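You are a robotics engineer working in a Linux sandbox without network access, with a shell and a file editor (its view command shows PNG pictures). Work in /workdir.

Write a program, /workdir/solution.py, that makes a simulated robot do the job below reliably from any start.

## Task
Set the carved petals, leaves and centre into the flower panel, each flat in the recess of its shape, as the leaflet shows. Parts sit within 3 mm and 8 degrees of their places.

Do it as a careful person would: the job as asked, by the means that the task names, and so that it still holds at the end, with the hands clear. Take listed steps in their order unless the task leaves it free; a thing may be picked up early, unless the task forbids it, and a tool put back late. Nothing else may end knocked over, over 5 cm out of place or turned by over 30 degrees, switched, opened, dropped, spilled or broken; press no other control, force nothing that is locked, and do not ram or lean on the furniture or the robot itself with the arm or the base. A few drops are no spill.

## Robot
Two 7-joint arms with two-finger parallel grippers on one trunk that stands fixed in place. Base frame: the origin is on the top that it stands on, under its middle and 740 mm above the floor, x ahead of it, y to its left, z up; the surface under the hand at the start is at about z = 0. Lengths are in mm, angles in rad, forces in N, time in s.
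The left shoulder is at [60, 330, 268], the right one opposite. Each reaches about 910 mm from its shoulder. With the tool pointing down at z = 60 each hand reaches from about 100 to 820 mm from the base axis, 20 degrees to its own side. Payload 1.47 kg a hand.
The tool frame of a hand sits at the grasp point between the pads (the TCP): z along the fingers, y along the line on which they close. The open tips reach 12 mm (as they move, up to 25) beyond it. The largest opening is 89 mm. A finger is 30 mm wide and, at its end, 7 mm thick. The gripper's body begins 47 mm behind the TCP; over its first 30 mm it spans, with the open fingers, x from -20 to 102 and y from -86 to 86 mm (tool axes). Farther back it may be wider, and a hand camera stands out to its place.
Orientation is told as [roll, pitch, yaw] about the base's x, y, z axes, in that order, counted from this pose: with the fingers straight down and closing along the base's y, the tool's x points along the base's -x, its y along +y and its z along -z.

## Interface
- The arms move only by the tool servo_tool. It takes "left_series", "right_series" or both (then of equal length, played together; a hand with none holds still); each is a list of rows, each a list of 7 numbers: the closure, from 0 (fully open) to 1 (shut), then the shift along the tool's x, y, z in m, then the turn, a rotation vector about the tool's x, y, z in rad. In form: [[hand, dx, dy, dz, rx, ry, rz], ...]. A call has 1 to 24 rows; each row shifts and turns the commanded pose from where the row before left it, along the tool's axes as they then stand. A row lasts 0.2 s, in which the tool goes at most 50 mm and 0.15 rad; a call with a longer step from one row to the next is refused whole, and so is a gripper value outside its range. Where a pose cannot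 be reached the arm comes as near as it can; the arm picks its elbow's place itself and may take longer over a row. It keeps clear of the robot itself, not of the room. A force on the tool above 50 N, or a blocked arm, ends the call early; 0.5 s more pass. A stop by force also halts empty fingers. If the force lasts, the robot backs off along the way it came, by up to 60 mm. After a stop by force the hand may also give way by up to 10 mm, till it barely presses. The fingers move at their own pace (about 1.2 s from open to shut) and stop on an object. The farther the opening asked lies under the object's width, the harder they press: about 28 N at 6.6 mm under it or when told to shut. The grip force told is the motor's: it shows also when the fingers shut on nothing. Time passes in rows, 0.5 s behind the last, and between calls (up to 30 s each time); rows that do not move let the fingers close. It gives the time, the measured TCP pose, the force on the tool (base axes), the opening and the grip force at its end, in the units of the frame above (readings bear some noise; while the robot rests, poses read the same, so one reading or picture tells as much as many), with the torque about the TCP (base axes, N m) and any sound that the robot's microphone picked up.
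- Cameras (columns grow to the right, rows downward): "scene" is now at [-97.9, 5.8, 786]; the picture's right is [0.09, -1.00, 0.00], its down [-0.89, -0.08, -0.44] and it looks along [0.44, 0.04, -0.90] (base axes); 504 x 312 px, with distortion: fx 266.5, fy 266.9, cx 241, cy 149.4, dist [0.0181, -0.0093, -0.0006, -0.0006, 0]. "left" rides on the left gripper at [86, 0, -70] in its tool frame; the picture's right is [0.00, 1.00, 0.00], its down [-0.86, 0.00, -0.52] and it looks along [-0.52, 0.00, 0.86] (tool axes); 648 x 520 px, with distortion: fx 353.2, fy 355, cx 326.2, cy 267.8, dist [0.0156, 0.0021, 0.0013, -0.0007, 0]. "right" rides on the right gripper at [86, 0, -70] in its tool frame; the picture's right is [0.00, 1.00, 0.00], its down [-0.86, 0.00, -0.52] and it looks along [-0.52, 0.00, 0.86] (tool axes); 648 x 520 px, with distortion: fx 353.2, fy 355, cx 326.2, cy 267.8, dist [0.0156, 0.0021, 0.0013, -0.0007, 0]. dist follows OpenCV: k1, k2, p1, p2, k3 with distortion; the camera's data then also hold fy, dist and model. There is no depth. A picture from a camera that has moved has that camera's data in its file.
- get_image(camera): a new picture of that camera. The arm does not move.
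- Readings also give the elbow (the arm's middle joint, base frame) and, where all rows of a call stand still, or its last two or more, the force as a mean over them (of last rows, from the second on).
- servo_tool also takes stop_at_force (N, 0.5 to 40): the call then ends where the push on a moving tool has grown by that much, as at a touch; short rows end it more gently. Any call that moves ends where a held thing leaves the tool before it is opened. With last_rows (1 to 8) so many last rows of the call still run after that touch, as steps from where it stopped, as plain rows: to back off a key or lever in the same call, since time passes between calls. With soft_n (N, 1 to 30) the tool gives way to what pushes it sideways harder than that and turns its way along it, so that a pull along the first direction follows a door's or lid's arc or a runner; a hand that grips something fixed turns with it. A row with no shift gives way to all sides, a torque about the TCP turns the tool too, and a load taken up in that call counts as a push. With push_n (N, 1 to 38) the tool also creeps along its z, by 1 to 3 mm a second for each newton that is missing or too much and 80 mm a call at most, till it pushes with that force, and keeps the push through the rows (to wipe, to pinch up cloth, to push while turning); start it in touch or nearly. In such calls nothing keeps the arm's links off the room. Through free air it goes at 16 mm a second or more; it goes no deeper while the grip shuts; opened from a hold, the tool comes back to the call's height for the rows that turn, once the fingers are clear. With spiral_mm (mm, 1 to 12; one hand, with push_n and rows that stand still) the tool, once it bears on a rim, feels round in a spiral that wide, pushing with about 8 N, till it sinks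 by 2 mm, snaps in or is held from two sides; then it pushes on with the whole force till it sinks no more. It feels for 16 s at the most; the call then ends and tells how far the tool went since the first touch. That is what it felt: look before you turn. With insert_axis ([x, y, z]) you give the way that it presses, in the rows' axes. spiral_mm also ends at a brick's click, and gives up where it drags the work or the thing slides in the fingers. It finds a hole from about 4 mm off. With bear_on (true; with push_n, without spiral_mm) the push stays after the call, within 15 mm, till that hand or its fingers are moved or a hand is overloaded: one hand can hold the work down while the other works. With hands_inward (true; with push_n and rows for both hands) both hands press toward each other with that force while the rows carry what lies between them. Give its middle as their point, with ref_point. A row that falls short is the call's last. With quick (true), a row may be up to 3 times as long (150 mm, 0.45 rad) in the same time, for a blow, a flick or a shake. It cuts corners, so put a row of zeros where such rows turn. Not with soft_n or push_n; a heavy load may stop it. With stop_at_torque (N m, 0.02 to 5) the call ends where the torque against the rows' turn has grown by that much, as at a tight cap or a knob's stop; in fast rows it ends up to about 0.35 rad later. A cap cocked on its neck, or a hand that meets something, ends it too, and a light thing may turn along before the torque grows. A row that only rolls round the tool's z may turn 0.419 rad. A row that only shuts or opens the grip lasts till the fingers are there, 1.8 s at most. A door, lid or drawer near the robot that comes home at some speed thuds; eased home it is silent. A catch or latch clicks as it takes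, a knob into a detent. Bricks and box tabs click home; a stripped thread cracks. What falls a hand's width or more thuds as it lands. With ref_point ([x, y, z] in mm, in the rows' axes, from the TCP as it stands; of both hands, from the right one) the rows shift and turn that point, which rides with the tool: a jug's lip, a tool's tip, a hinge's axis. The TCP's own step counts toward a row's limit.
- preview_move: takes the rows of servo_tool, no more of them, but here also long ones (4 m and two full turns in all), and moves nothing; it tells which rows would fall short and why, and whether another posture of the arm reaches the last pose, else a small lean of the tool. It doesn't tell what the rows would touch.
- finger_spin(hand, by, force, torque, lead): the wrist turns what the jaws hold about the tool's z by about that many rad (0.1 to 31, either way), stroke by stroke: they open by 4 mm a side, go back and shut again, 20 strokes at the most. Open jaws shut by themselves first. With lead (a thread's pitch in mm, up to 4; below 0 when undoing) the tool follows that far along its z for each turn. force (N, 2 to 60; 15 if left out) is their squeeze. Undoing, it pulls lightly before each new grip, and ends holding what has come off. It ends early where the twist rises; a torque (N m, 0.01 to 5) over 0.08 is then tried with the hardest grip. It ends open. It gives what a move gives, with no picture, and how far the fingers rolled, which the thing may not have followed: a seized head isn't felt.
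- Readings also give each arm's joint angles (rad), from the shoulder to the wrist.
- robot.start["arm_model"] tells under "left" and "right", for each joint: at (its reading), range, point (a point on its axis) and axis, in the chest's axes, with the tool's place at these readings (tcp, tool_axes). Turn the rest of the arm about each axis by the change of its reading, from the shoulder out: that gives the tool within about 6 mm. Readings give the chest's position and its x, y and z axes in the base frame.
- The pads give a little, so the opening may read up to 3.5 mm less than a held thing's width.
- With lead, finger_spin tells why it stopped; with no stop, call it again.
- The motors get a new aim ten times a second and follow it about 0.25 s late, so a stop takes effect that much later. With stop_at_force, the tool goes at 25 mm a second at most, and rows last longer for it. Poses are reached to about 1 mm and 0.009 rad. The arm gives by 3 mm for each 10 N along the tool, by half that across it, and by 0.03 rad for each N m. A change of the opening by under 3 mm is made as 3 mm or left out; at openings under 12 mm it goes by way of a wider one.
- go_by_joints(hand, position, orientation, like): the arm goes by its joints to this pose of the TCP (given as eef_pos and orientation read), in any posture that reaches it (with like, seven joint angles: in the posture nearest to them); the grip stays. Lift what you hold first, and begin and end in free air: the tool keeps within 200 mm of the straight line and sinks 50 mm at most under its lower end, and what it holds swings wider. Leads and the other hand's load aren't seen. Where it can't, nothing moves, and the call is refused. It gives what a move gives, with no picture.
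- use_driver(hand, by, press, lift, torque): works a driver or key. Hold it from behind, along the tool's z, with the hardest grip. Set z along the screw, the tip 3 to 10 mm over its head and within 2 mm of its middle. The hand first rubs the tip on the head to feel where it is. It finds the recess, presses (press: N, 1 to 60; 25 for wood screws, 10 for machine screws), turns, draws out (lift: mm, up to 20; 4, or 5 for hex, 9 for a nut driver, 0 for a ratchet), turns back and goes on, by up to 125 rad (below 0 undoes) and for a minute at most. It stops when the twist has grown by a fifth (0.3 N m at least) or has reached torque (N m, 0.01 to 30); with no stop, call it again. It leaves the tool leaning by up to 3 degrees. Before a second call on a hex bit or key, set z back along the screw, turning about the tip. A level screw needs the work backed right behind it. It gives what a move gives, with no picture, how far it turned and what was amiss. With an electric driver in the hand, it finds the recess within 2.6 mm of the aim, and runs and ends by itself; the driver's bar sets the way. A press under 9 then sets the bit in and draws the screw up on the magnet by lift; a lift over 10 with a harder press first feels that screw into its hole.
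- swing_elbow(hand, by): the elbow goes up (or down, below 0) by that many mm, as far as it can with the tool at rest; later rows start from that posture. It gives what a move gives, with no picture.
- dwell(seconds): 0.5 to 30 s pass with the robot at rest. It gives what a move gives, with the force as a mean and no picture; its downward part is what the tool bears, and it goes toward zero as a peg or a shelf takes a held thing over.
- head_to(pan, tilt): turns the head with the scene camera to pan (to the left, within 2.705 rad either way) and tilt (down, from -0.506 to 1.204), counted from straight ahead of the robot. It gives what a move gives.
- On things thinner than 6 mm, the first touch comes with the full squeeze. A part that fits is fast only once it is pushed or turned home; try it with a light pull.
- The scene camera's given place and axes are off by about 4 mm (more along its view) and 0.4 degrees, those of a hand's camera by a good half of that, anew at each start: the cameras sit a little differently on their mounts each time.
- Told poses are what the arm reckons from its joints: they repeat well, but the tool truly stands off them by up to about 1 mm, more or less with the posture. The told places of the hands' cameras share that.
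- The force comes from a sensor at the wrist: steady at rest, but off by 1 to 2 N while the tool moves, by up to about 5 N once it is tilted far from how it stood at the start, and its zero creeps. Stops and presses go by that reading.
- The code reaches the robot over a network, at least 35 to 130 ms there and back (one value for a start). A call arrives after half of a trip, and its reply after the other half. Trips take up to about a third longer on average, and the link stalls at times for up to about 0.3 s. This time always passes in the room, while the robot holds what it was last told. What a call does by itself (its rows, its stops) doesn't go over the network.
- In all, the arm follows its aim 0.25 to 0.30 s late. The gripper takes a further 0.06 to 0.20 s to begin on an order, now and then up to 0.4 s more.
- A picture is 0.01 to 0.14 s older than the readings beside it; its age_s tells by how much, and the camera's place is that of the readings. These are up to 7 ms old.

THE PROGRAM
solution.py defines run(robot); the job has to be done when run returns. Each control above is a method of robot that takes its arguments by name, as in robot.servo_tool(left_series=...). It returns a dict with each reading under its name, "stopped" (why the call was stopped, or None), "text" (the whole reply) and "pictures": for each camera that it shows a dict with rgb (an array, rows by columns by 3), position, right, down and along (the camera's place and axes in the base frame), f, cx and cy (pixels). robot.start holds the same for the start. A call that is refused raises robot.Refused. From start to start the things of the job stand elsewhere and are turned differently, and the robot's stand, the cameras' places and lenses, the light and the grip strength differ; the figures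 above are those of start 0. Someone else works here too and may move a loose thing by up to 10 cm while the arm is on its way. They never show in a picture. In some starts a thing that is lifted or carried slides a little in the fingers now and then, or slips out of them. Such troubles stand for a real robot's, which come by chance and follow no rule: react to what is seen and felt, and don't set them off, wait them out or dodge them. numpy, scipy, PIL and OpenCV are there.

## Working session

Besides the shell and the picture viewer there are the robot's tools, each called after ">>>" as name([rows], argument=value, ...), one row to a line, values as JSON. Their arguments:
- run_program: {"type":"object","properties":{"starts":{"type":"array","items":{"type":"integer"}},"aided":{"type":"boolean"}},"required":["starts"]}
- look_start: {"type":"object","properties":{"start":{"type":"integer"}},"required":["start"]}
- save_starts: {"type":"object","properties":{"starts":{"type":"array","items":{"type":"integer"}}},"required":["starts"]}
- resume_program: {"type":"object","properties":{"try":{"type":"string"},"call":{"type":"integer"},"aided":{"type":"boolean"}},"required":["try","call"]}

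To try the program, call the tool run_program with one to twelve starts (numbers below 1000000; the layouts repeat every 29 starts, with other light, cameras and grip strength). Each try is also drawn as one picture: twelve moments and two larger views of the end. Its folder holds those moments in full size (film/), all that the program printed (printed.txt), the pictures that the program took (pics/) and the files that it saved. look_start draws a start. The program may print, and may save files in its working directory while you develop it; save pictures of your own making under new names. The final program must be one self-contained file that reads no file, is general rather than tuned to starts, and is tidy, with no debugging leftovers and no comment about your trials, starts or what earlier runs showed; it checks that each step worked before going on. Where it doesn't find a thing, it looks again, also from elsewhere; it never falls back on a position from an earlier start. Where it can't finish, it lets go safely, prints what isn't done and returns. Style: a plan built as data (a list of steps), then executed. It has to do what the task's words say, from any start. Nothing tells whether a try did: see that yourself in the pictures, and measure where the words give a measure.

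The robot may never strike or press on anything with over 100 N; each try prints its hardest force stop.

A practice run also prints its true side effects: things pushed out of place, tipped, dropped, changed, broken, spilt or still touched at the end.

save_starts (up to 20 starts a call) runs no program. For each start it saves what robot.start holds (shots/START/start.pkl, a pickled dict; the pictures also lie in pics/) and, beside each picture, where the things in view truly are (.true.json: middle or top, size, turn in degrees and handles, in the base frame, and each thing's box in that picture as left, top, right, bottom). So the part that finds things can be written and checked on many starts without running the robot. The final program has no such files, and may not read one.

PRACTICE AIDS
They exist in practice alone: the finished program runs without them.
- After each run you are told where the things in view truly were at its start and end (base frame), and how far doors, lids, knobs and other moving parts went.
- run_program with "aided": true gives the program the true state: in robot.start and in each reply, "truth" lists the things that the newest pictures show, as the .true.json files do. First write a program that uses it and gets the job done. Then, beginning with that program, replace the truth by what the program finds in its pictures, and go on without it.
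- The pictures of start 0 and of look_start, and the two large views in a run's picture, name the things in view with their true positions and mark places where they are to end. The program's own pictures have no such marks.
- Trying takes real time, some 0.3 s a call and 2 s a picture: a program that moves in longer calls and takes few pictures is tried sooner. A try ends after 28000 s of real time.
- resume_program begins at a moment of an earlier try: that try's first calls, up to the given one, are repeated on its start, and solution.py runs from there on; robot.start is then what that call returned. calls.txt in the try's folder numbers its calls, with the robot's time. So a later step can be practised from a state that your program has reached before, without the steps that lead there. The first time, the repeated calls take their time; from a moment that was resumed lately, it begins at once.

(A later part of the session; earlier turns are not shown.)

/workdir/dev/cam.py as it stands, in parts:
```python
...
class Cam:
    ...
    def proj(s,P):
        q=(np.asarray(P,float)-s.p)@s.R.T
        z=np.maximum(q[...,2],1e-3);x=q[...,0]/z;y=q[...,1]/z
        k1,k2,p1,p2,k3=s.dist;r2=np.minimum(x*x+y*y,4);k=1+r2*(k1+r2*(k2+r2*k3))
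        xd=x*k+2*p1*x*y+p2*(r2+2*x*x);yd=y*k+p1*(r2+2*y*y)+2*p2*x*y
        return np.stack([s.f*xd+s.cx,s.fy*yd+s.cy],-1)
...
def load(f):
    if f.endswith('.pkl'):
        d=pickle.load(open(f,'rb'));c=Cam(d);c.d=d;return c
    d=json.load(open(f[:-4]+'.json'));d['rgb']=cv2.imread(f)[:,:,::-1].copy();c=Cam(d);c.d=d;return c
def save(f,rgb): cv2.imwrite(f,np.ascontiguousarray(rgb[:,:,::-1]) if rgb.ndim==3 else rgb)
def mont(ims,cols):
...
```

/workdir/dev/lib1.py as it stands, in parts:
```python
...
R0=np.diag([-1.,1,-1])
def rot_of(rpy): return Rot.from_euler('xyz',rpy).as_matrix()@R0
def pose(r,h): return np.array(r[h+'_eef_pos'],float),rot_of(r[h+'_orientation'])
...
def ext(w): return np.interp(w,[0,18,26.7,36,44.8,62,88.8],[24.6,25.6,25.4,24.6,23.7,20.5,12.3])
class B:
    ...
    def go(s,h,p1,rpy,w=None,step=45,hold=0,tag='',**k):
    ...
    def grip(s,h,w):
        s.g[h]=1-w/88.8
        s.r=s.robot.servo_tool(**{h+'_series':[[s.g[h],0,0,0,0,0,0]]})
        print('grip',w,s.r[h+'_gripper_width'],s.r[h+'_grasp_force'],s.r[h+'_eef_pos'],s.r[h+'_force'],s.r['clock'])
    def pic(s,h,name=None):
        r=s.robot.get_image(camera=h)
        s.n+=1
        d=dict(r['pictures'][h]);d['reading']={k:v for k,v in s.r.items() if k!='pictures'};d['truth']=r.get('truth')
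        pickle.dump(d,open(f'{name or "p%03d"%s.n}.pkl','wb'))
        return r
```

View /workdir/dev/o.png

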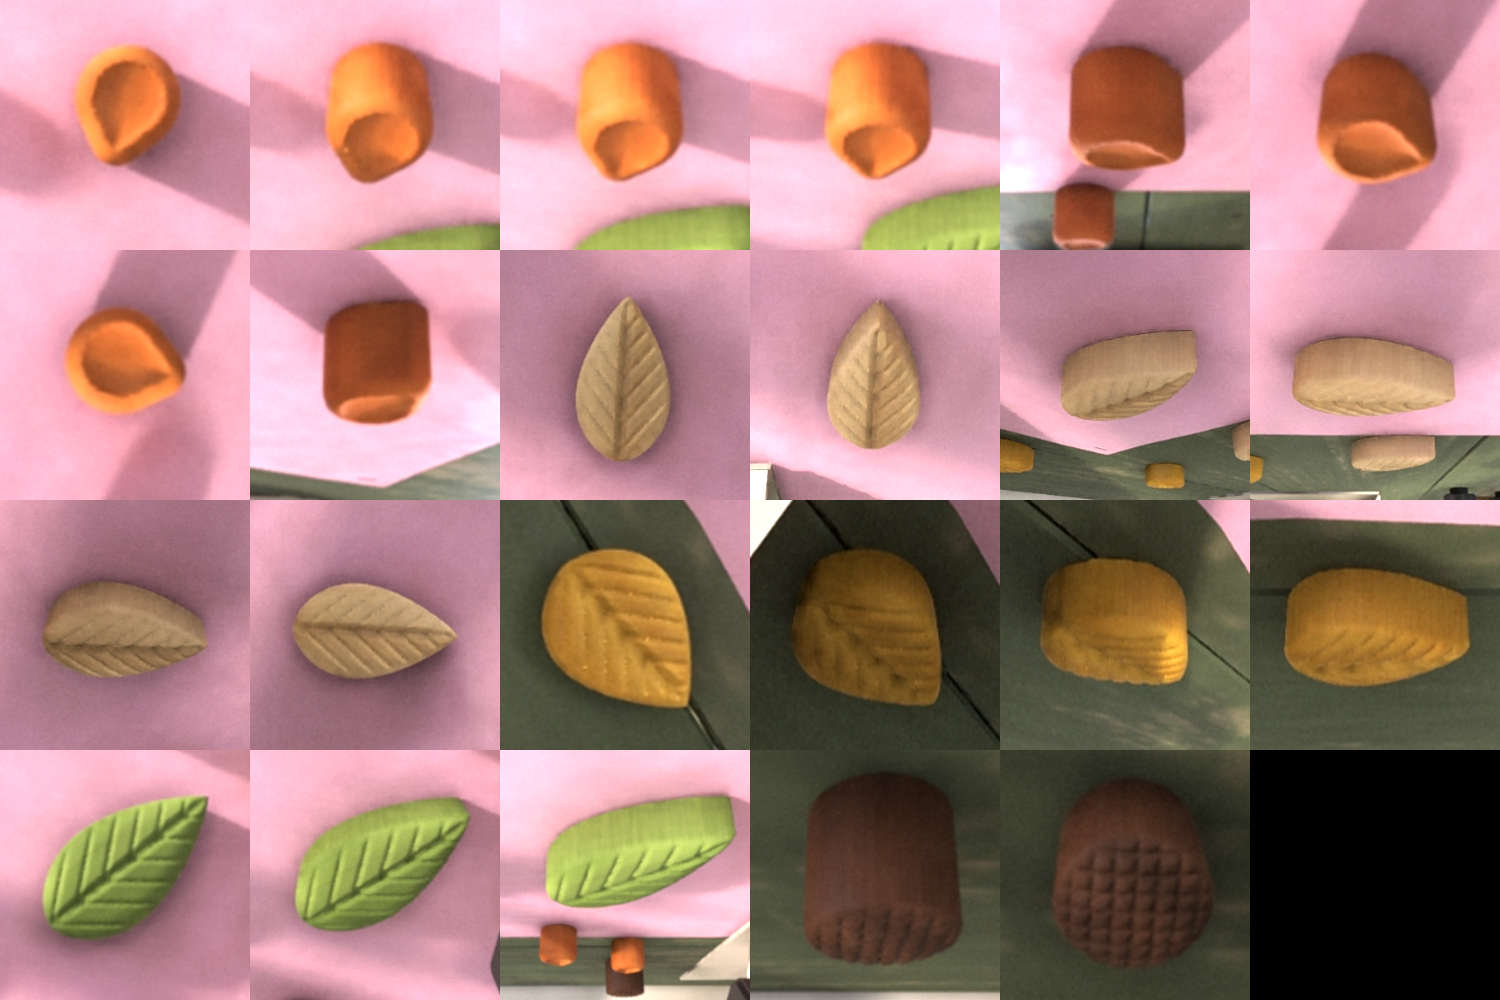

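```bash
cd /workdir; cat > dev/exp2.py <<'E'
import builtins
LOG=open('log.txt','w')
def print(*a): builtins.print(*a,file=LOG,flush=True)
def Rz(a): return Rot.from_euler('z',a).as_matrix()
def trial(b,h,P,R,dx,dy,dyaw,zin,pivot=None,push=6,sp=3):
    # P: tcp at seated pose
    Q=P+[dx,dy,0];Rq=Rz(np.radians(dyaw))@R
    b.go(h,Q+[0,0,12],Rq);b.go(h,Q+[0,0,8],Rq)
    r=b.go(h,Q+[0,0,-2],Rq,stop_at_force=3,step=2)
    z1=r[h+'_eef_pos'][2]-P[2];t0=r['clock'];txt=''
    if z1>1:
        ax=Rq.T@[0,0,-1]
        r=b.r=b.robot.servo_tool(**{h+'_series':[[b.g[h],0,0,0,0,0,0]]*2},push_n=push,spiral_mm=sp,insert_axis=[float(a) for a in ax])
        b.c[h]=pose(r,h);txt=[l for l in r['text'].split('\n') if 'sank' in l or 'spiral' in l or 'felt' in l or 'rim' in l]
    m,Rm=pose(r,h)
    print('TRIAL',dx,dy,dyaw,'z1 %.1f'%z1,'end',m-P,'rot',np.degrees(Rot.from_matrix(Rm@R.T).as_rotvec()),'F',r[h+'_force'],'w',r[h+'_gripper_width'],'dt %.1f'%(r['clock']-t0),r['stopped'],txt)
    b.go(h,m+[0,0,12],Rm)
def tru(b,h,name,near):
    r=b.pic(h);L=[t for t in r['truth'] if t['name']==name]
    t=min(L,key=lambda t:np.hypot(*(np.array(t['centre'][:2])-near[:2]))) if L else None
    print('TRUTH',t and {k:t[k] for k in t if k!='box'})
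def run(robot):
    b=B(robot);PC=np.array([273.2,.4,0])
    b.go('right',[330,-480,330],[0,0,0])
    h='left'
    # long petal, yaw 177, goes to the recess at 135 deg
    y0=np.radians(177);R=Rz(y0-np.pi)@R0;z=9+ext(32)
    b.go(h,[367,314,150],R,w=55);tru(b,h,'long petal',[367,314]);b.go(h,[367,314,z],R);b.grip(h,20);b.go(h,[367,314,100],R)
    a=np.radians(135);R=Rz(a-np.pi)@R0;P=PC+[70.9*np.cos(a),70.9*np.sin(a),z+12]
    b.go(h,P+[0,0,50],R)
    for e in [(0,0,0),(1.5,0,0),(0,-1.5,0),(1,1,2),(-1,1,-2),(0,1,4),(0,-1,-4),(2.5,0,1),(0,0,7),(0,0,0)]:
        trial(b,h,P,R,*e,0);tru(b,h,'long petal',P)
    b.go(h,P+[0,0,60],R);R=Rz(y0-np.pi)@R0;b.go(h,[367,314,100],R);b.go(h,[367,314,z],R,stop_at_force=3);b.grip(h,55);b.go(h,[367,314,200],R);b.go(h,[330,480,330],[0,0,0])
    h='right'
    y0=np.radians(165);t=np.radians(42)
    def tool(yaw): return Rz(yaw-np.pi/2)@rot_of([0,t,0])
    R=tool(y0);tip=ext(26.5)
    off=R@[0,0,tip];cs=[off+R@[s*15,0,0] for s in(1,-1)];c=min(cs,key=lambda c:c[2]);print('corner',c)
    G=np.array([291,-273,10])-c
    b.go(h,G+[0,0,120],R,w=45);tru(b,h,'round petal',G);b.go(h,G+[0,0,20],R);b.go(h,G,R,stop_at_force=4);b.grip(h,15);b.go(h,G+[0,0,60],R);tru(b,h,'round petal',G)
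    a=np.radians(157.5);R=tool(a);off=R@[0,0,tip];c=min([off+R@[s*15,0,0] for s in(1,-1)],key=lambda c:c[2])
    P=PC+[33.3*np.cos(a),33.3*np.sin(a),22]-c
    b.go(h,P+[0,0,50],R)
    for e in [(0,0,0),(1.5,0,0),(0,-1.5,0),(1,1,4),(-1,1,-4),(0,1,8),(2.5,0,1),(0,0,0)]:
        trial(b,h,P,R,*e,0);tru(b,h,'round petal',P)
E
python - <<'E'
s=open('dev/lib1.py').read();open('solution.py','w').write(s+open('dev/exp2.py').read())
E
```

```text
(no output)
```

>>> run_program(starts=[0], aided=true)

```text
start 0: the program ran to its end; ended at 285 s after 127 calls; force stops 0; side effects: fp lobe3 is still touched; picture: runs/011_start0/film.png
truly, at the start (base frame, mm): round petal middle [505.0, -386.0, 10.0], turned 164.0 degrees; round petal middle [370.0, -375.0, 10.0], turned -71.0 degrees; round petal middle [291.0, -273.0, 10.0], turned 165.0 degrees; round petal middle [384.0, -146.0, 10.0], turned 59.0 degrees; round petal middle [273.0, -358.0, 10.0], turned 59.0 degrees; round petal middle [88.0, -183.0, 10.0], turned 59.0 degrees; round petal middle [460.0, -295.0, 10.0], turned -177.0 degrees; round petal middle [486.0, -249.0, 10.0], turned 176.0 degrees; long petal middle [77.0, 115.0, 8.0], turned -46.0 degrees; long petal middle [235.0, 447.0, 8.0], turned 2.0 degrees; long petal middle [357.0, 418.0, 8.0], turned -155.0 degrees; long petal middle [367.0, 314.0, 8.0], turned 177.0 degrees; short petal middle [503.0, 338.0, 8.0], turned 98.0 degrees; short petal middle [471.0, 472.0, 8.0], turned 92.0 degrees; short petal middle [163.0, 213.0, 8.0], turned 103.0 degrees; short petal middle [203.0, 294.0, 8.0], turned -126.0 degrees
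truly, at the end (base frame, mm): round petal middle [370.0, -375.0, 10.0], turned -71.0 degrees; round petal middle [266.0, -35.0, 39.0], turned 144.0 degrees; round petal middle [384.0, -146.0, 10.0], turned 59.0 degrees; round petal middle [273.0, -358.0, 10.0], turned 59.0 degrees; round petal middle [88.0, -183.0, 10.0], turned 59.0 degrees; round petal middle [460.0, -295.0, 10.0], turned -177.0 degrees; round petal middle [486.0, -249.0, 10.0], turned 176.0 degrees; long petal middle [77.0, 115.0, 8.0], turned -46.0 degrees; long petal middle [235.0, 447.0, 8.0], turned 2.0 degrees; long petal middle [357.0, 418.0, 8.0], turned -155.0 degrees; long petal middle [366.0, 314.0, 8.0], turned 179.0 degrees; short petal middle [503.0, 338.0, 8.0], turned 98.0 degrees; short petal middle [471.0, 472.0, 8.0], turned 92.0 degrees; short petal middle [163.0, 213.0, 8.0], turned 103.0 degrees; short petal middle [203.0, 294.0, 8.0], turned -126.0 degrees; carved leaf middle [134.0, -71.0, 8.0], turned -167.0 degrees
```

```bash
cd /workdir; grep -E "TRIAL|TRUTH|grip|corner" runs/011_start0/log.txt | cut -c1-330
```

```text
TRUTH {'name': 'long petal', 'centre': [367.0, 314.0, 8.0], 'size': [56.0, 32.0, 17.0], 'yaw': 177.0, 'tilt': 0, 'foot_top_z': [0.0, 17.0]}
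grip 20 32.1 27.7 [366.6, 314.0, 33.7] [-0.2, 0.1, 0.0] 6.2
TRIAL 0 0 0 z1 -0.0 end [ 0.13 -0.33 -0.04] rot [-0.16  0.16  0.02] F [0.4, 0.0, 0.3] w 32.1 dt 0.0 stopped in row 5 (left hand): the force on the tool changed by as much as was asked; the commanded pose now lies on the row's line, as far along as the tool got 
TRUTH {'name': 'long petal', 'centre': [223.0, 51.0, 33.0], 'size': [56.0, 32.0, 17.0], 'yaw': 135.0, 'tilt': 0, 'foot_top_z': [24.0, 41.0]}
TRIAL 1.5 0 0 z1 -0.1 end [ 0.93 -0.13 -0.14] rot [-0.16  0.16  0.02] F [-0.1, -0.1, 0.6] w 32.1 dt 0.0 stopped in row 5 (left hand): the force on the tool changed by as much as was asked; the commanded pose now lies on the row's line, as far along as the tool got 
TRUTH {'name': 'long petal', 'centre': [224.0, 51.0, 32.0], 'size': [56.0, 32.0, 17.0], 'yaw': 135.0, 'tilt': 0, 'foot_top_z': [24.0, 41.0]}
TRIAL 0 -1.5 0 z1 5.3 end [-0.27 -0.13 -0.04] rot [-0.08 -0.08 -0.09] F [0.6, 0.6, 0.8] w 32.1 dt 3.0 stopped in row 2 (left hand): it sank and bears again, or is held from two sides; the commanded pose is now the measured one ['stopped in row 2 (left hand): it sank and bears again, or is held from two sides; the commanded pose 
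TRUTH {'name': 'long petal', 'centre': [223.0, 50.0, 32.0], 'size': [56.0, 32.0, 17.0], 'yaw': 135.0, 'tilt': 0, 'foot_top_z': [24.0, 41.0]}
TRIAL 1 1 2 z1 5.1 end [ 0.63  0.17 -0.14] rot [-0.12 -0.12  1.28] F [0.1, -0.4, 1.5] w 32.1 dt 3.0 stopped in row 2 (left hand): it sank and bears again, or is held from two sides; the commanded pose is now the measured one ['stopped in row 2 (left hand): it sank and bears again, or is held from two sides; the commanded pose is
TRUTH {'name': 'long petal', 'centre': [224.0, 51.0, 32.0], 'size': [56.0, 32.0, 17.0], 'yaw': 136.0, 'tilt': 0, 'foot_top_z': [24.0, 41.0]}
TRIAL -1 1 -2 z1 5.4 end [ 0.13  0.27 -0.24] rot [-0.49 -0.08 -0.84] F [-0.2, -0.1, 1.1] w 32.1 dt 3.9 stopped in row 2 (left hand): it sank and bears again, or is held from two sides; the commanded pose is now the measured one ['stopped in row 2 (left hand): it sank and bears again, or is held from two sides; the commanded pose
TRUTH {'name': 'long petal', 'centre': [223.0, 50.0, 32.0], 'size': [56.0, 32.0, 17.0], 'yaw': 134.0, 'tilt': 1, 'foot_top_z': [24.0, 41.0]}
TRIAL 0 1 4 z1 5.4 end [ 0.83 -0.13  1.36] rot [-0.64 -0.9   1.51] F [0.4, -0.6, 0.5] w 32.1 dt 6.1 stopped in row 2 (left hand): it sank and bears again, or is held from two sides; the commanded pose is now the measured one ['stopped in row 2 (left hand): it sank and bears again, or is held from two sides; the commanded pose is
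TRUTH {'name': 'long petal', 'centre': [224.0, 50.0, 35.0], 'size': [56.0, 32.0, 17.0], 'yaw': 137.0, 'tilt': 5, 'foot_top_z': [24.0, 46.0]}
TRIAL 0 -1 -4 z1 6.5 end [ 0.13 -0.33  0.56] rot [-0.5  -0.88 -1.92] F [0.1, -0.2, 0.4] w 32.1 dt 6.6 stopped in row 2 (left hand): it sank and bears again, or is held from two sides; the commanded pose is now the measured one ['stopped in row 2 (left hand): it sank and bears again, or is held from two sides; the commanded pose 
TRUTH {'name': 'long petal', 'centre': [224.0, 50.0, 34.0], 'size': [56.0, 32.0, 17.0], 'yaw': 134.0, 'tilt': 3, 'foot_top_z': [24.0, 44.0]}
TRIAL 2.5 0 1 z1 6.6 end [ 0.73  0.17 -0.64] rot [0.08 0.08 0.31] F [-0.3, -0.5, 1.4] w 32.1 dt 5.8 stopped in row 2 (left hand): it sank and bears again, or is held from two sides; the commanded pose is now the measured one ['stopped in row 2 (left hand): it sank and bears again, or is held from two sides; the commanded pose is
TRUTH {'name': 'long petal', 'centre': [224.0, 51.0, 32.0], 'size': [56.0, 32.0, 17.0], 'yaw': 136.0, 'tilt': 0, 'foot_top_z': [24.0, 41.0]}
TRIAL 0 0 7 z1 5.6 end [ 0.53 -1.33  3.46] rot [-0.14 -0.41  6.5 ] F [0.2, 0.1, 1.0] w 32.1 dt 9.7 stopped in row 2 (left hand): it sank and bears again, or is held from two sides; the commanded pose is now the measured one ['stopped in row 2 (left hand): it sank and bears again, or is held from two sides; the commanded pose is 
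TRUTH {'name': 'long petal', 'centre': [223.0, 50.0, 37.0], 'size': [56.0, 32.0, 17.0], 'yaw': 143.0, 'tilt': 7, 'foot_top_z': [25.0, 48.0]}
TRIAL 0 0 0 z1 2.8 end [ 0.63 -0.33 -0.84] rot [-0.08 -0.65 -0.2 ] F [1.3, -0.2, 1.5] w 32.1 dt 10.2 stopped in row 2 (left hand): it sank and bears again, or is held from two sides; the commanded pose is now the measured one ['stopped in row 2 (left hand): it sank and bears again, or is held from two sides; the commanded pose i
TRUTH {'name': 'long petal', 'centre': [224.0, 51.0, 32.0], 'size': [56.0, 32.0, 17.0], 'yaw': 136.0, 'tilt': 1, 'foot_top_z': [24.0, 41.0]}
grip 55 54.7 0.0 [366.5, 314.3, 34.6] [0.2, -0.2, 0.4] 103.0
corner [ -1.51  -5.65 -28.92]
TRUTH {'name': 'round petal', 'centre': [291.0, -273.0, 10.0], 'size': [26.0, 23.0, 21.0], 'yaw': 165.0, 'tilt': 0, 'foot_top_z': [0.0, 21.0]}
grip 15 26.5 27.4 [292.0, -267.4, 38.7] [0.6, -0.6, 1.2] 112.8
TRUTH {'name': 'round petal', 'centre': [291.0, -273.0, 71.0], 'size': [26.0, 23.0, 21.0], 'yaw': 165.0, 'tilt': 0, 'foot_top_z': [60.0, 81.0]}
TRIAL 0 0 0 z1 5.8 end [ 15.53 -64.45   5.68] rot [ 0.02 -0.24 -1.88] F [0.7, 0.4, 5.7] w 26.5 dt 17.2 None []
TRUTH {'name': 'round petal', 'centre': [258.0, -52.0, 38.0], 'size': [26.0, 23.0, 21.0], 'yaw': 156.0, 'tilt': 0, 'foot_top_z': [27.0, 48.0]}
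TRIAL 1.5 0 0 z1 5.7 end [ 18.13 -61.55   5.78] rot [ 0.44 -0.01 -3.02] F [0.7, 1.8, 5.8] w 26.5 dt 17.1 None []
TRUTH {'name': 'round petal', 'centre': [260.0, -49.0, 39.0], 'size': [26.0, 23.0, 21.0], 'yaw': 154.0, 'tilt': 0, 'foot_top_z': [29.0, 50.0]}
TRIAL 0 -1.5 0 z1 6.0 end [ 19.93 -58.05   5.78] rot [ 0.56 -0.03 -5.47] F [0.5, 1.9, 6.4] w 26.5 dt 17.2 None []
TRUTH {'name': 'round petal', 'centre': [262.0, -46.0, 39.0], 'size': [26.0, 23.0, 21.0], 'yaw': 152.0, 'tilt': 0, 'foot_top_z': [29.0, 49.0]}
TRIAL 1 1 4 z1 5.9 end [ 22.13 -55.55   5.98] rot [ 0.54 -0.07 -6.63] F [1.2, 1.2, 4.2] w 26.5 dt 17.1 None []
TRUTH {'name': 'round petal', 'centre': [265.0, -43.0, 39.0], 'size': [26.0, 23.0, 21.0], 'yaw': 151.0, 'tilt': 0, 'foot_top_z': [28.0, 49.0]}
TRIAL -1 1 -4 z1 6.0 end [ 25.13 -52.25   5.88] rot [ 0.51 -0.26 -9.12] F [-0.4, 1.6, 5.5] w 26.5 dt 17.2 None []
TRUTH {'name': 'round petal', 'centre': [267.0, -40.0, 39.0], 'size': [26.0, 23.0, 21.0], 'yaw': 148.0, 'tilt': 0, 'foot_top_z': [29.0, 50.0]}
TRIAL 0 1 8 z1 5.8 end [ 27.33 -51.25   5.78] rot [  0.65  -0.24 -10.39] F [0.4, 1.4, 5.2] w 26.5 dt 17.2 None []
TRUTH {'name': 'round petal', 'centre': [269.0, -38.0, 38.0], 'size': [26.0, 23.0, 21.0], 'yaw': 147.0, 'tilt': 0, 'foot_top_z': [27.0, 48.0]}
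TRIAL 2.5 0 1 z1 5.8 end [ 25.73 -51.85   5.78] rot [  0.33  -0.47 -12.1 ] F [3.1, 0.1, 6.6] w 26.5 dt 17.2 None []
TRUTH {'name': 'round petal', 'centre': [266.0, -39.0, 38.0], 'size': [26.0, 23.0, 21.0], 'yaw': 145.0, 'tilt': 0, 'foot_top_z': [28.0, 49.0]}
TRIAL 0 0 0 z1 5.6 end [ 23.93 -47.15   5.58] rot [  0.46  -0.01 -12.8 ] F [0.2, 1.5, 5.4] w 26.5 dt 17.1 None []
TRUTH {'name': 'round petal', 'centre': [266.0, -35.0, 39.0], 'size': [26.0, 23.0, 21.0], 'yaw': 144.0, 'tilt': 1, 'foot_top_z': [28.0, 49.0]}
```

```bash
cd /workdir; sed -n '/corner/,$p' runs/011_start0/log.txt | head -22 | cut -c1-230; sed -n '84,90p' runs/011_start0/calls.txt | cut -c1-400
```

```text
corner [ -1.51  -5.65 -28.92]
 r [ 292.51 -267.35  158.92] err [-0.51  0.65 -0.22] [-7.49 -1.05  0.69] F [1.2, -0.3, 0.7] w 45.2 0.1 t 108.8 
TRUTH {'name': 'round petal', 'centre': [291.0, -273.0, 10.0], 'size': [26.0, 23.0, 21.0], 'yaw': 165.0, 'tilt': 0, 'foot_top_z': [0.0, 21.0]}
 r [ 292.51 -267.35   58.92] err [-0.11 -0.15 -0.82] [-7.11  0.38 -1.65] F [1.0, -0.8, 0.9] w 45.2 0.1 t 110.0 
 r [ 292.51 -267.35   38.92] err [-0.31 -0.05 -0.12] [-5.37 -0.86 -0.98] F [0.6, -0.4, 1.1] w 45.2 0.1 t 111.4 
grip 15 26.5 27.4 [292.0, -267.4, 38.7] [0.6, -0.6, 1.2] 112.8
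 r [ 292.51 -267.35   98.92] err [-0.21  0.05  0.48] [-3.44 -1.38 -0.99] F [0.9, -0.6, 0.6] w 26.5 28.2 t 113.8 
TRUTH {'name': 'round petal', 'centre': [291.0, -273.0, 71.0], 'size': [26.0, 23.0, 21.0], 'yaw': 165.0, 'tilt': 0, 'foot_top_z': [60.0, 81.0]}
 r [244.67  18.55 100.92] err [ 11.33 -63.85  -1.12] [ 4.58  0.58 23.9 ] F [0.8, -0.5, 1.1] w 26.5 27.1 t 115.9 
 r [244.67  18.55  62.92] err [ 12.43 -64.85  -1.12] [ 5.23 -0.49 23.57] F [0.9, 0.0, 0.4] w 26.5 27.1 t 116.6 
 r [244.67  18.55  58.92] err [ 12.33 -64.45  -1.12] [ 5.23 -0.49 21.57] F [0.8, -0.2, 0.8] w 26.5 27.5 t 117.6 
 r [244.67  18.55  48.92] err [ 12.73 -64.75   7.78] [ 5.23 -0.49 21.57] F [0.1, -0.4, 1.3] w 26.5 27.9 t 118.7 stopped in row 3 (right hand): the force on the tool changed
TRIAL 0 0 0 z1 5.8 end [ 15.53 -64.45   5.68] rot [ 0.02 -0.24 -1.88] F [0.7, 0.4, 5.7] w 26.5 dt 17.2 None []
 r [260.2 -45.9  68.6] err [-0.3 -1.3 -2.6] [-1.52  1.5  16.33] F [0.8, -0.7, 0.5] w 26.5 27.6 t 136.7 
TRUTH {'name': 'round petal', 'centre': [258.0, -52.0, 38.0], 'size': [26.0, 23.0, 21.0], 'yaw': 156.0, 'tilt': 0, 'foot_top_z': [27.0, 48.0]}
 r [246.17  18.55  62.92] err [ 13.63 -61.75   2.88] [ -1.42  -3.43 -17.75] F [1.2, -0.8, 0.7] w 26.5 27.6 t 137.5 
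 r [246.17  18.55  58.92] err [ 13.83 -61.65   3.38] [ -1.42  -3.43 -15.75] F [1.1, 0.0, 0.7] w 26.5 27.4 t 138.3 
 r [246.17  18.55  48.92] err [ 13.83 -61.65   7.68] [ -1.42  -3.43 -15.75] F [0.9, -0.3, 0.8] w 26.5 27.9 t 139.8 stopped in row 5 (right hand): the force on the tool changed
TRIAL 1.5 0 0 z1 5.7 end [ 18.13 -61.55   5.78] rot [ 0.44 -0.01 -3.02] F [0.7, 1.8, 5.8] w 26.5 dt 17.1 None []
 r [262.8 -43.   68.7] err [ 0.  -1.3 -1.3] [-1.81  0.85  6.  ] F [0.8, -0.5, 0.6] w 26.5 27.6 t 157.7 
TRUTH {'name': 'round petal', 'centre': [260.0, -49.0, 39.0], 'size': [26.0, 23.0, 21.0], 'yaw': 154.0, 'tilt': 0, 'foot_top_z': [29.0, 50.0]}
 r [244.67  17.05  62.92] err [ 17.23 -57.65   3.58] [  5.21  -0.67 -45.43] F [0.3, -0.5, 0.5] w 26.5 28.1 t 158.6 
84 136.7 s servo_tool
85 136.7 s get_image
86 137.5 s servo_tool
87 138.3 s servo_tool
88 139.8 s servo_tool
89 156.9 s servo_tool
90 157.7 s servo_tool
```

```bash
cd /workdir; python - <<'E'
import pickle,glob,numpy as np
s=pickle.load(open('shots/0/start.pkl','rb'))
m=s['arm_model']
for h in m:
    print(h,{k:v for k,v in m[h].items() if k!='joints'} if isinstance(m[h],dict) else m[h])
    if isinstance(m[h],dict):
        for j in m[h]['joints']: print(j)
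for f in sorted(glob.glob('runs/011_start0/p0*.pkl'))[11:15]:
    r=pickle.load(open(f,'rb'))['reading'];print(r['right_eef_pos'],r['right_orientation'],r['right_joint angles'],r['right_elbow'],r['left_eef_pos'],r['left_elbow'])
print(r['text'])
E
```

```text
left {'at': [0.98716, -0.15917, -0.47665, 2.09963, -0.07871, 1.1849, -2.59618], 'range': [[-3.05433, 3.05433], [-2.02458, 2.05949], [-3.05433, 3.05433], [-0.05236, 3.15905], [-3.05433, 3.05433], [-1.65806, 3.10669], [-3.05433, 3.05433]], 'point': [[60.0, 330.0, 0.0], [60.0, 330.0, 0.0], [34.4, 368.7, 289.3], [79.9, 343.6, 296.7], [379.2, 169.1, 239.3], [379.2, 169.1, 239.3], [444.1, 129.7, 142.3]], 'axis': [[0.0, 0.0, -1.0], [0.8344, 0.5511, 0.0], [0.0873, -0.1322, -0.9874], [0.4919, 0.8676, -0.0727], [-0.792, 0.4805, 0.3766], [0.5187, 0.8549, 0.0001], [0.0001, -0.0002, 1.0]], 'slides': [False, False, False, False, False, False, False], 'tcp': [444.1, 129.7, -7.5], 'tool_axes': [[-1.0, -0.0001, 0.0001], [-0.0001, 1.0, 0.0002], [-0.0001, 0.0002, -1.0]]}Traceback (most recent call last):
  File "<stdin>", line 7, in <module>
KeyError: 'joints'
```

View /workdir/runs/011_start0/film.png

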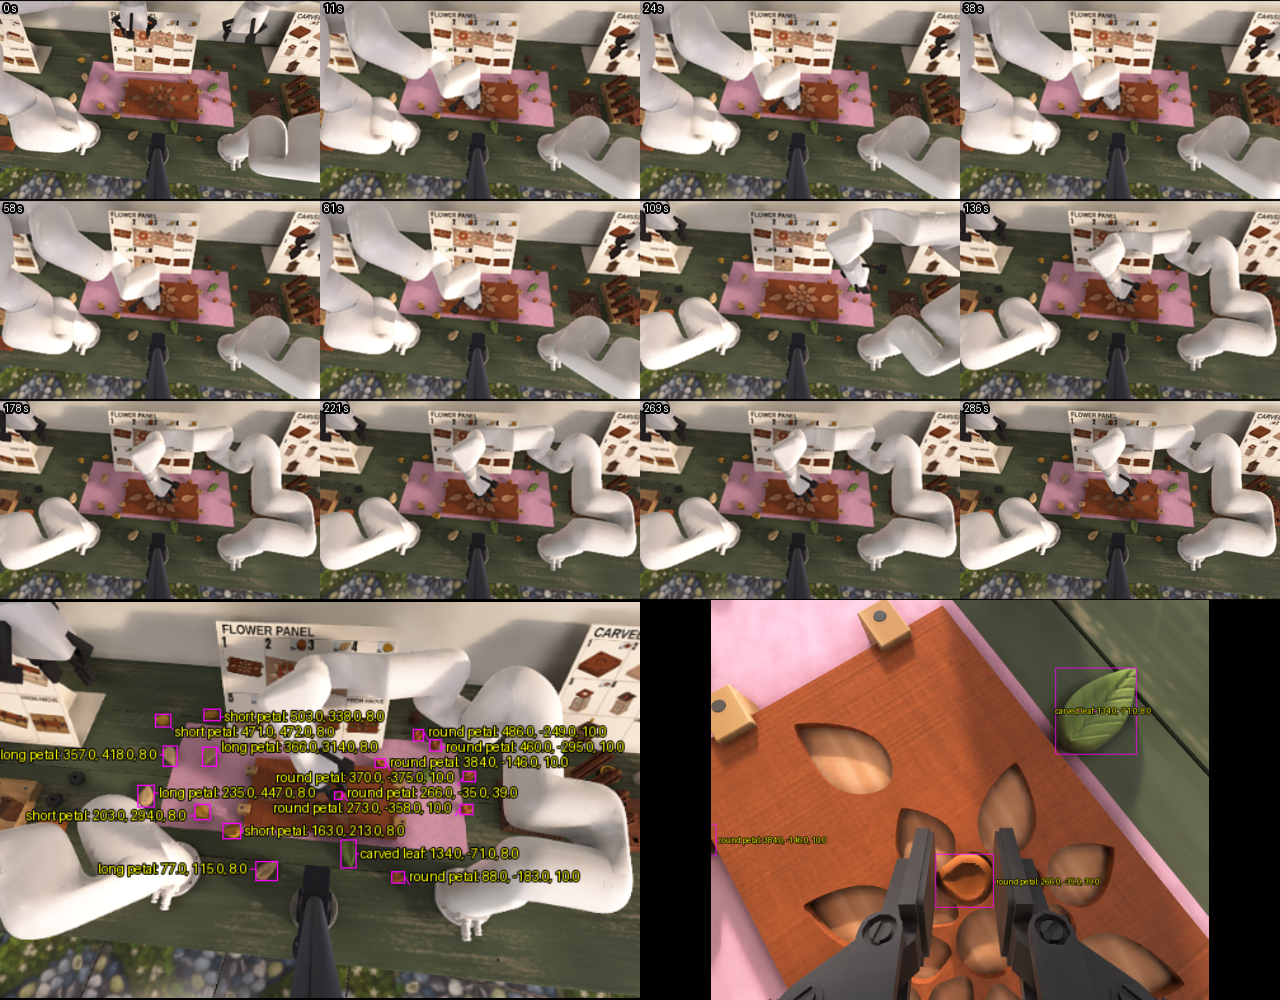

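```bash
cd /workdir; python - <<'E'
import pickle,glob,numpy as np
s=pickle.load(open('shots/0/start.pkl','rb'))
print(s['arm_model']['right']); print([k for k in s])
for f in sorted(glob.glob('runs/011_start0/p0*.pkl'))[11:15]:
    r=pickle.load(open(f,'rb'))['reading'];print(r['right_eef_pos'],r['right_orientation'],r['right_joint angles'],r['right_elbow'],r['left_eef_pos'],r['left_elbow'])
print(r['text'])
E
```

```text
{'at': [1.36258, -0.46181, -1.12783, 2.15915, -0.44244, 1.22592, -2.70369], 'range': [[-3.05433, 3.05433], [-2.02458, 2.05949], [-3.05433, 3.05433], [-0.05236, 3.15905], [-3.05433, 3.05433], [-1.65806, 3.10669], [-3.05433, 3.05433]], 'point': [[60.0, -330.0, 0.0], [60.0, -330.0, 0.0], [33.0, -457.8, 262.3], [83.6, -447.8, 272.4], [411.0, -331.2, 222.5], [411.0, -331.2, 222.5], [479.9, -299.0, 125.6]], 'axis': [[0.0, 0.0, 1.0], [-0.9784, 0.2067, 0.0], [-0.0921, -0.436, 0.8952], [-0.2522, 0.8799, 0.4026], [0.8524, 0.399, -0.338], [-0.424, 0.9056, -0.0004], [0.0003, -0.0003, -1.0]], 'slides': [False, False, False, False, False, False, False], 'tcp': [479.9, -299.0, -24.2], 'tool_axes': [[-1.0, 0.0, -0.0003], [0.0, 1.0, -0.0003], [0.0003, -0.0003, -1.0]]}
['stopped', 'text', 'clock', 'left_eef_pos', 'left_orientation', 'left_force', 'left_torque', 'left_gripper_width', 'left_grasp_force', 'left_joint angles', 'left_elbow', 'right_eef_pos', 'right_orientation', 'right_force', 'right_torque', 'right_gripper_width', 'right_grasp_force', 'right_joint angles', 'right_elbow', 'chest position', 'chest axes', 'head pan, tilt', 'pictures', 'arm_model']
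[292.0, -266.7, 158.7] [-0.004, 0.74, 1.307] [2.197, -1.051, -1.288, 2.429, -0.878, 2.079, -2.929] [245.9, -500.2, 425.8] [329.7, 479.8, 330.4] [-67.1, 532.0, 445.9]
[292.3, -267.3, 99.4] [-0.003, 0.736, 1.306] [2.241, -1.066, -1.463, 2.487, -1.0, 1.957, -2.899] [259.0, -496.0, 414.9] [329.7, 479.8, 330.4] [-67.0, 533.1, 446.3]
[259.9, -47.2, 66.0] [-0.004, 0.733, 1.159] [3.049, -1.494, -1.574, 1.883, -1.021, 2.121, -2.382] [356.1, -305.0, 290.9] [329.5, 480.0, 330.4] [-66.9, 532.0, 446.1]
[262.8, -44.3, 67.4] [0.004, 0.728, 1.134] [3.044, -1.445, -1.602, 1.876, -0.988, 2.073, -2.396] [355.1, -306.0, 303.0] [329.5, 480.1, 330.5] [-66.9, 532.0, 446.1]
clock: 157.7
left_eef_pos: [329.5, 480.1, 330.5]
left_orientation: [0.003, 0.004, 0.003]
left_force: [0.1, -0.3, 0.1]
left_torque: [0.05, 0.0, -0.01]
left_gripper_width: 54.7
left_grasp_force: 0.1
left_joint angles: [0.859, -1.054, -0.764, 2.208, -0.665, 1.787, -2.887]
left_elbow: [-66.9, 532.0, 446.1]
right_eef_pos: [262.8, -44.3, 67.4]
right_orientation: [0.004, 0.728, 1.134]
right_force: [0.8, -0.5, 0.6]
right_torque: [0.06, 0.05, -0.11]
right_gripper_width: 26.5
right_grasp_force: 27.6
right_joint angles: [3.044, -1.445, -1.602, 1.876, -0.988, 2.073, -2.396]
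right_elbow: [355.1, -306.0, 303.0]
right joints allow a turn about the tool's z of: [5.411, -0.698]
chest position: [-0.1, 0.1, 268.1]
chest axes: [[1.0, 0.0, 0.0], [0.0, 1.0, 0.0], [0.0, 0.0, 1.0]]
head pan, tilt: [0.094, 1.117]
```

```bash
cd /workdir
mkdir -p src; cat > src/a_base.py <<'E'
"""Sets the carved petals, leaves and centre into the flower panel, in the leaflet's order.

Lengths are in mm, angles in rad. A pose is a 4 x 4 matrix. A part's own frame lies in the middle
of its foot, with x along its length (outward, once it is set) and z up.
"""
from collections import namedtuple
from dataclasses import dataclass

import cv2
import numpy as np
from scipy import ndimage
from scipy.optimize import least_squares
from scipy.spatial.transform import Rotation

UP = np.array([0.0, 0.0, 1.0])


class Trouble(Exception):
    """A step did not work out."""


# ---------------------------------------------------------------- poses

def turn(axis, angle):
    """Poses turned about x (0), y (1) or z (2); the angle may be an array."""
    angle = np.asarray(angle, float)
    pose = np.tile(np.eye(4), angle.shape + (1, 1))
    i, j = (axis + 1) % 3, (axis + 2) % 3
    pose[..., i, i] = pose[..., j, j] = np.cos(angle)
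    pose[..., j, i], pose[..., i, j] = np.sin(angle), -np.sin(angle)
    return pose


def shift(x=0.0, y=0.0, z=0.0):
    """Shifted poses; the lengths may be arrays."""
    offset = np.stack(np.broadcast_arrays(x, y, z), -1)
    pose = np.tile(np.eye(4), offset.shape[:-1] + (1, 1))
    pose[..., :3, 3] = offset
    return pose


def upright(x, y, z, yaw):
    return shift(x, y, z) @ turn(2, yaw)


def nudged(pose, step):
    """The pose shifted by step[:3] and turned about its own origin by step[3:], in outer axes."""
    new = pose.copy()
    new[:3, :3] = Rotation.from_rotvec(step[3:]).as_matrix() @ pose[:3, :3]
    new[:3, 3] += step[:3]
    return new


def difference(start, end):
    """The step that nudges start into end."""
    rotation = Rotation.from_matrix(end[:3, :3] @ start[:3, :3].T)
    return np.r_[end[:3, 3] - start[:3, 3], rotation.as_rotvec()]


def apply(pose, points):
    return points @ np.swapaxes(pose[..., :3, :3], -1, -2) + pose[..., None, :3, 3]


def yaw_of(pose):
    return np.arctan2(pose[..., 1, 0], pose[..., 0, 0])


def tilt_of(pose):
    return np.arccos(np.clip(pose[..., 2, 2], -1, 1))


def wrap(angle):
    return (angle + np.pi) % (2 * np.pi) - np.pi


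def unit(vectors):
    return vectors / np.maximum(np.linalg.norm(vectors, axis=-1, keepdims=True), 1e-9)


def gap(one, other):
    """The distance between two poses, seen from above."""
    return np.linalg.norm(one[..., :2, 3] - other[..., :2, 3], axis=-1)


def box(xs, ys, zs):
    return np.array([(x, y, z) for x in xs for y in ys for z in zs], float)


def at_height(outline, z):
    return np.c_[outline, np.full(len(outline), z)]


def outward(outline):
    """The outward normals of an outline that runs counterclockwise."""
    along = np.roll(outline, -1, 0) - np.roll(outline, 1, 0)
    return unit(np.c_[along[:, 1], -along[:, 0]])


# ---------------------------------------------------------------- the parts and the panel

def mirrored(half):
    return np.r_[half, (half * [1, -1])[-2:0:-1]]


def petal_outline(length, width, blunt, sharp):
    s = np.linspace(1, 0, 25)
    s = (1 - np.cos(np.pi * s)) / 4 + s * s / 2
    widest = blunt / (blunt + sharp)
    half = (s / widest) ** blunt * ((1 - s) / (1 - widest)) ** sharp * width / 2
    return mirrored(np.c_[(s - 0.5) * length, half])


def drop_outline(length, width, tip_radius):
    radius = width / 2
    corner = np.arccos((tip_radius - radius) / (length - radius - tip_radius))
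    a, b = np.linspace(0, corner, 11), np.linspace(corner, np.pi, 5)
    blunt = np.c_[length / 2 + radius * (np.cos(a) - 1), radius * np.sin(a)]
    tip = np.c_[tip_radius * (np.cos(b) + 1) - length / 2, tip_radius * np.sin(b)]
    return mirrored(np.r_[blunt, np.linspace(blunt[-1], tip[0], 5)[1:-1], tip])


def disc_outline(diameter):
    a = np.arange(32) * np.pi / 16
    return np.c_[np.cos(a), np.sin(a)] * diameter / 2
E
cat > dev/a8.py <<'E'
import sys;sys.path.insert(0,'/workdir/src')
from cam import *
from a_base import *
from lib1 import ext,rot_of
ims=[]
for i in (1,9,10,11,12,13,14):
    c=load(f'../runs/004_start0/p{i:03d}.pkl');r=c.d['reading']
    h=min(('left','right'),key=lambda h:np.linalg.norm(np.array(r[h+'_eef_pos'])-c.p));w=r[h+'_gripper_width'];T=np.eye(4);T[:3,3]=r[h+'_eef_pos'];T[:3,:3]=rot_of(r[h+'_orientation'])
    im=np.clip(c.rgb*1.5,0,255).astype(np.uint8).copy();e=ext(w)
    for s in(1,-1):
        for B in (box((-15,15),(s*w/2,s*(w/2+7)),(e,e-18)),box((-15,15),(s*w/2,s*(w/2+13)),(e-18,e-42)),np.r_[box((-16,16),(s*(w/2+3),s*(w/2+24)),(e-38,)),box((-18,18),(s*10,s*62),(-52,))]):
            u=c.proj(apply(T,B));cv2.polylines(im,[cv2.convexHull(u.astype(np.int32))],True,(0,255,0),1)
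    ims.append(im[240:]);print(h,w)
save('o.png',mont(ims[:6],2))
E
cd dev; python a8.py
```

```text
left 88.8
left 62.0
left 44.8
left 36.0
left 26.7
left 18.1
left 0.0
```

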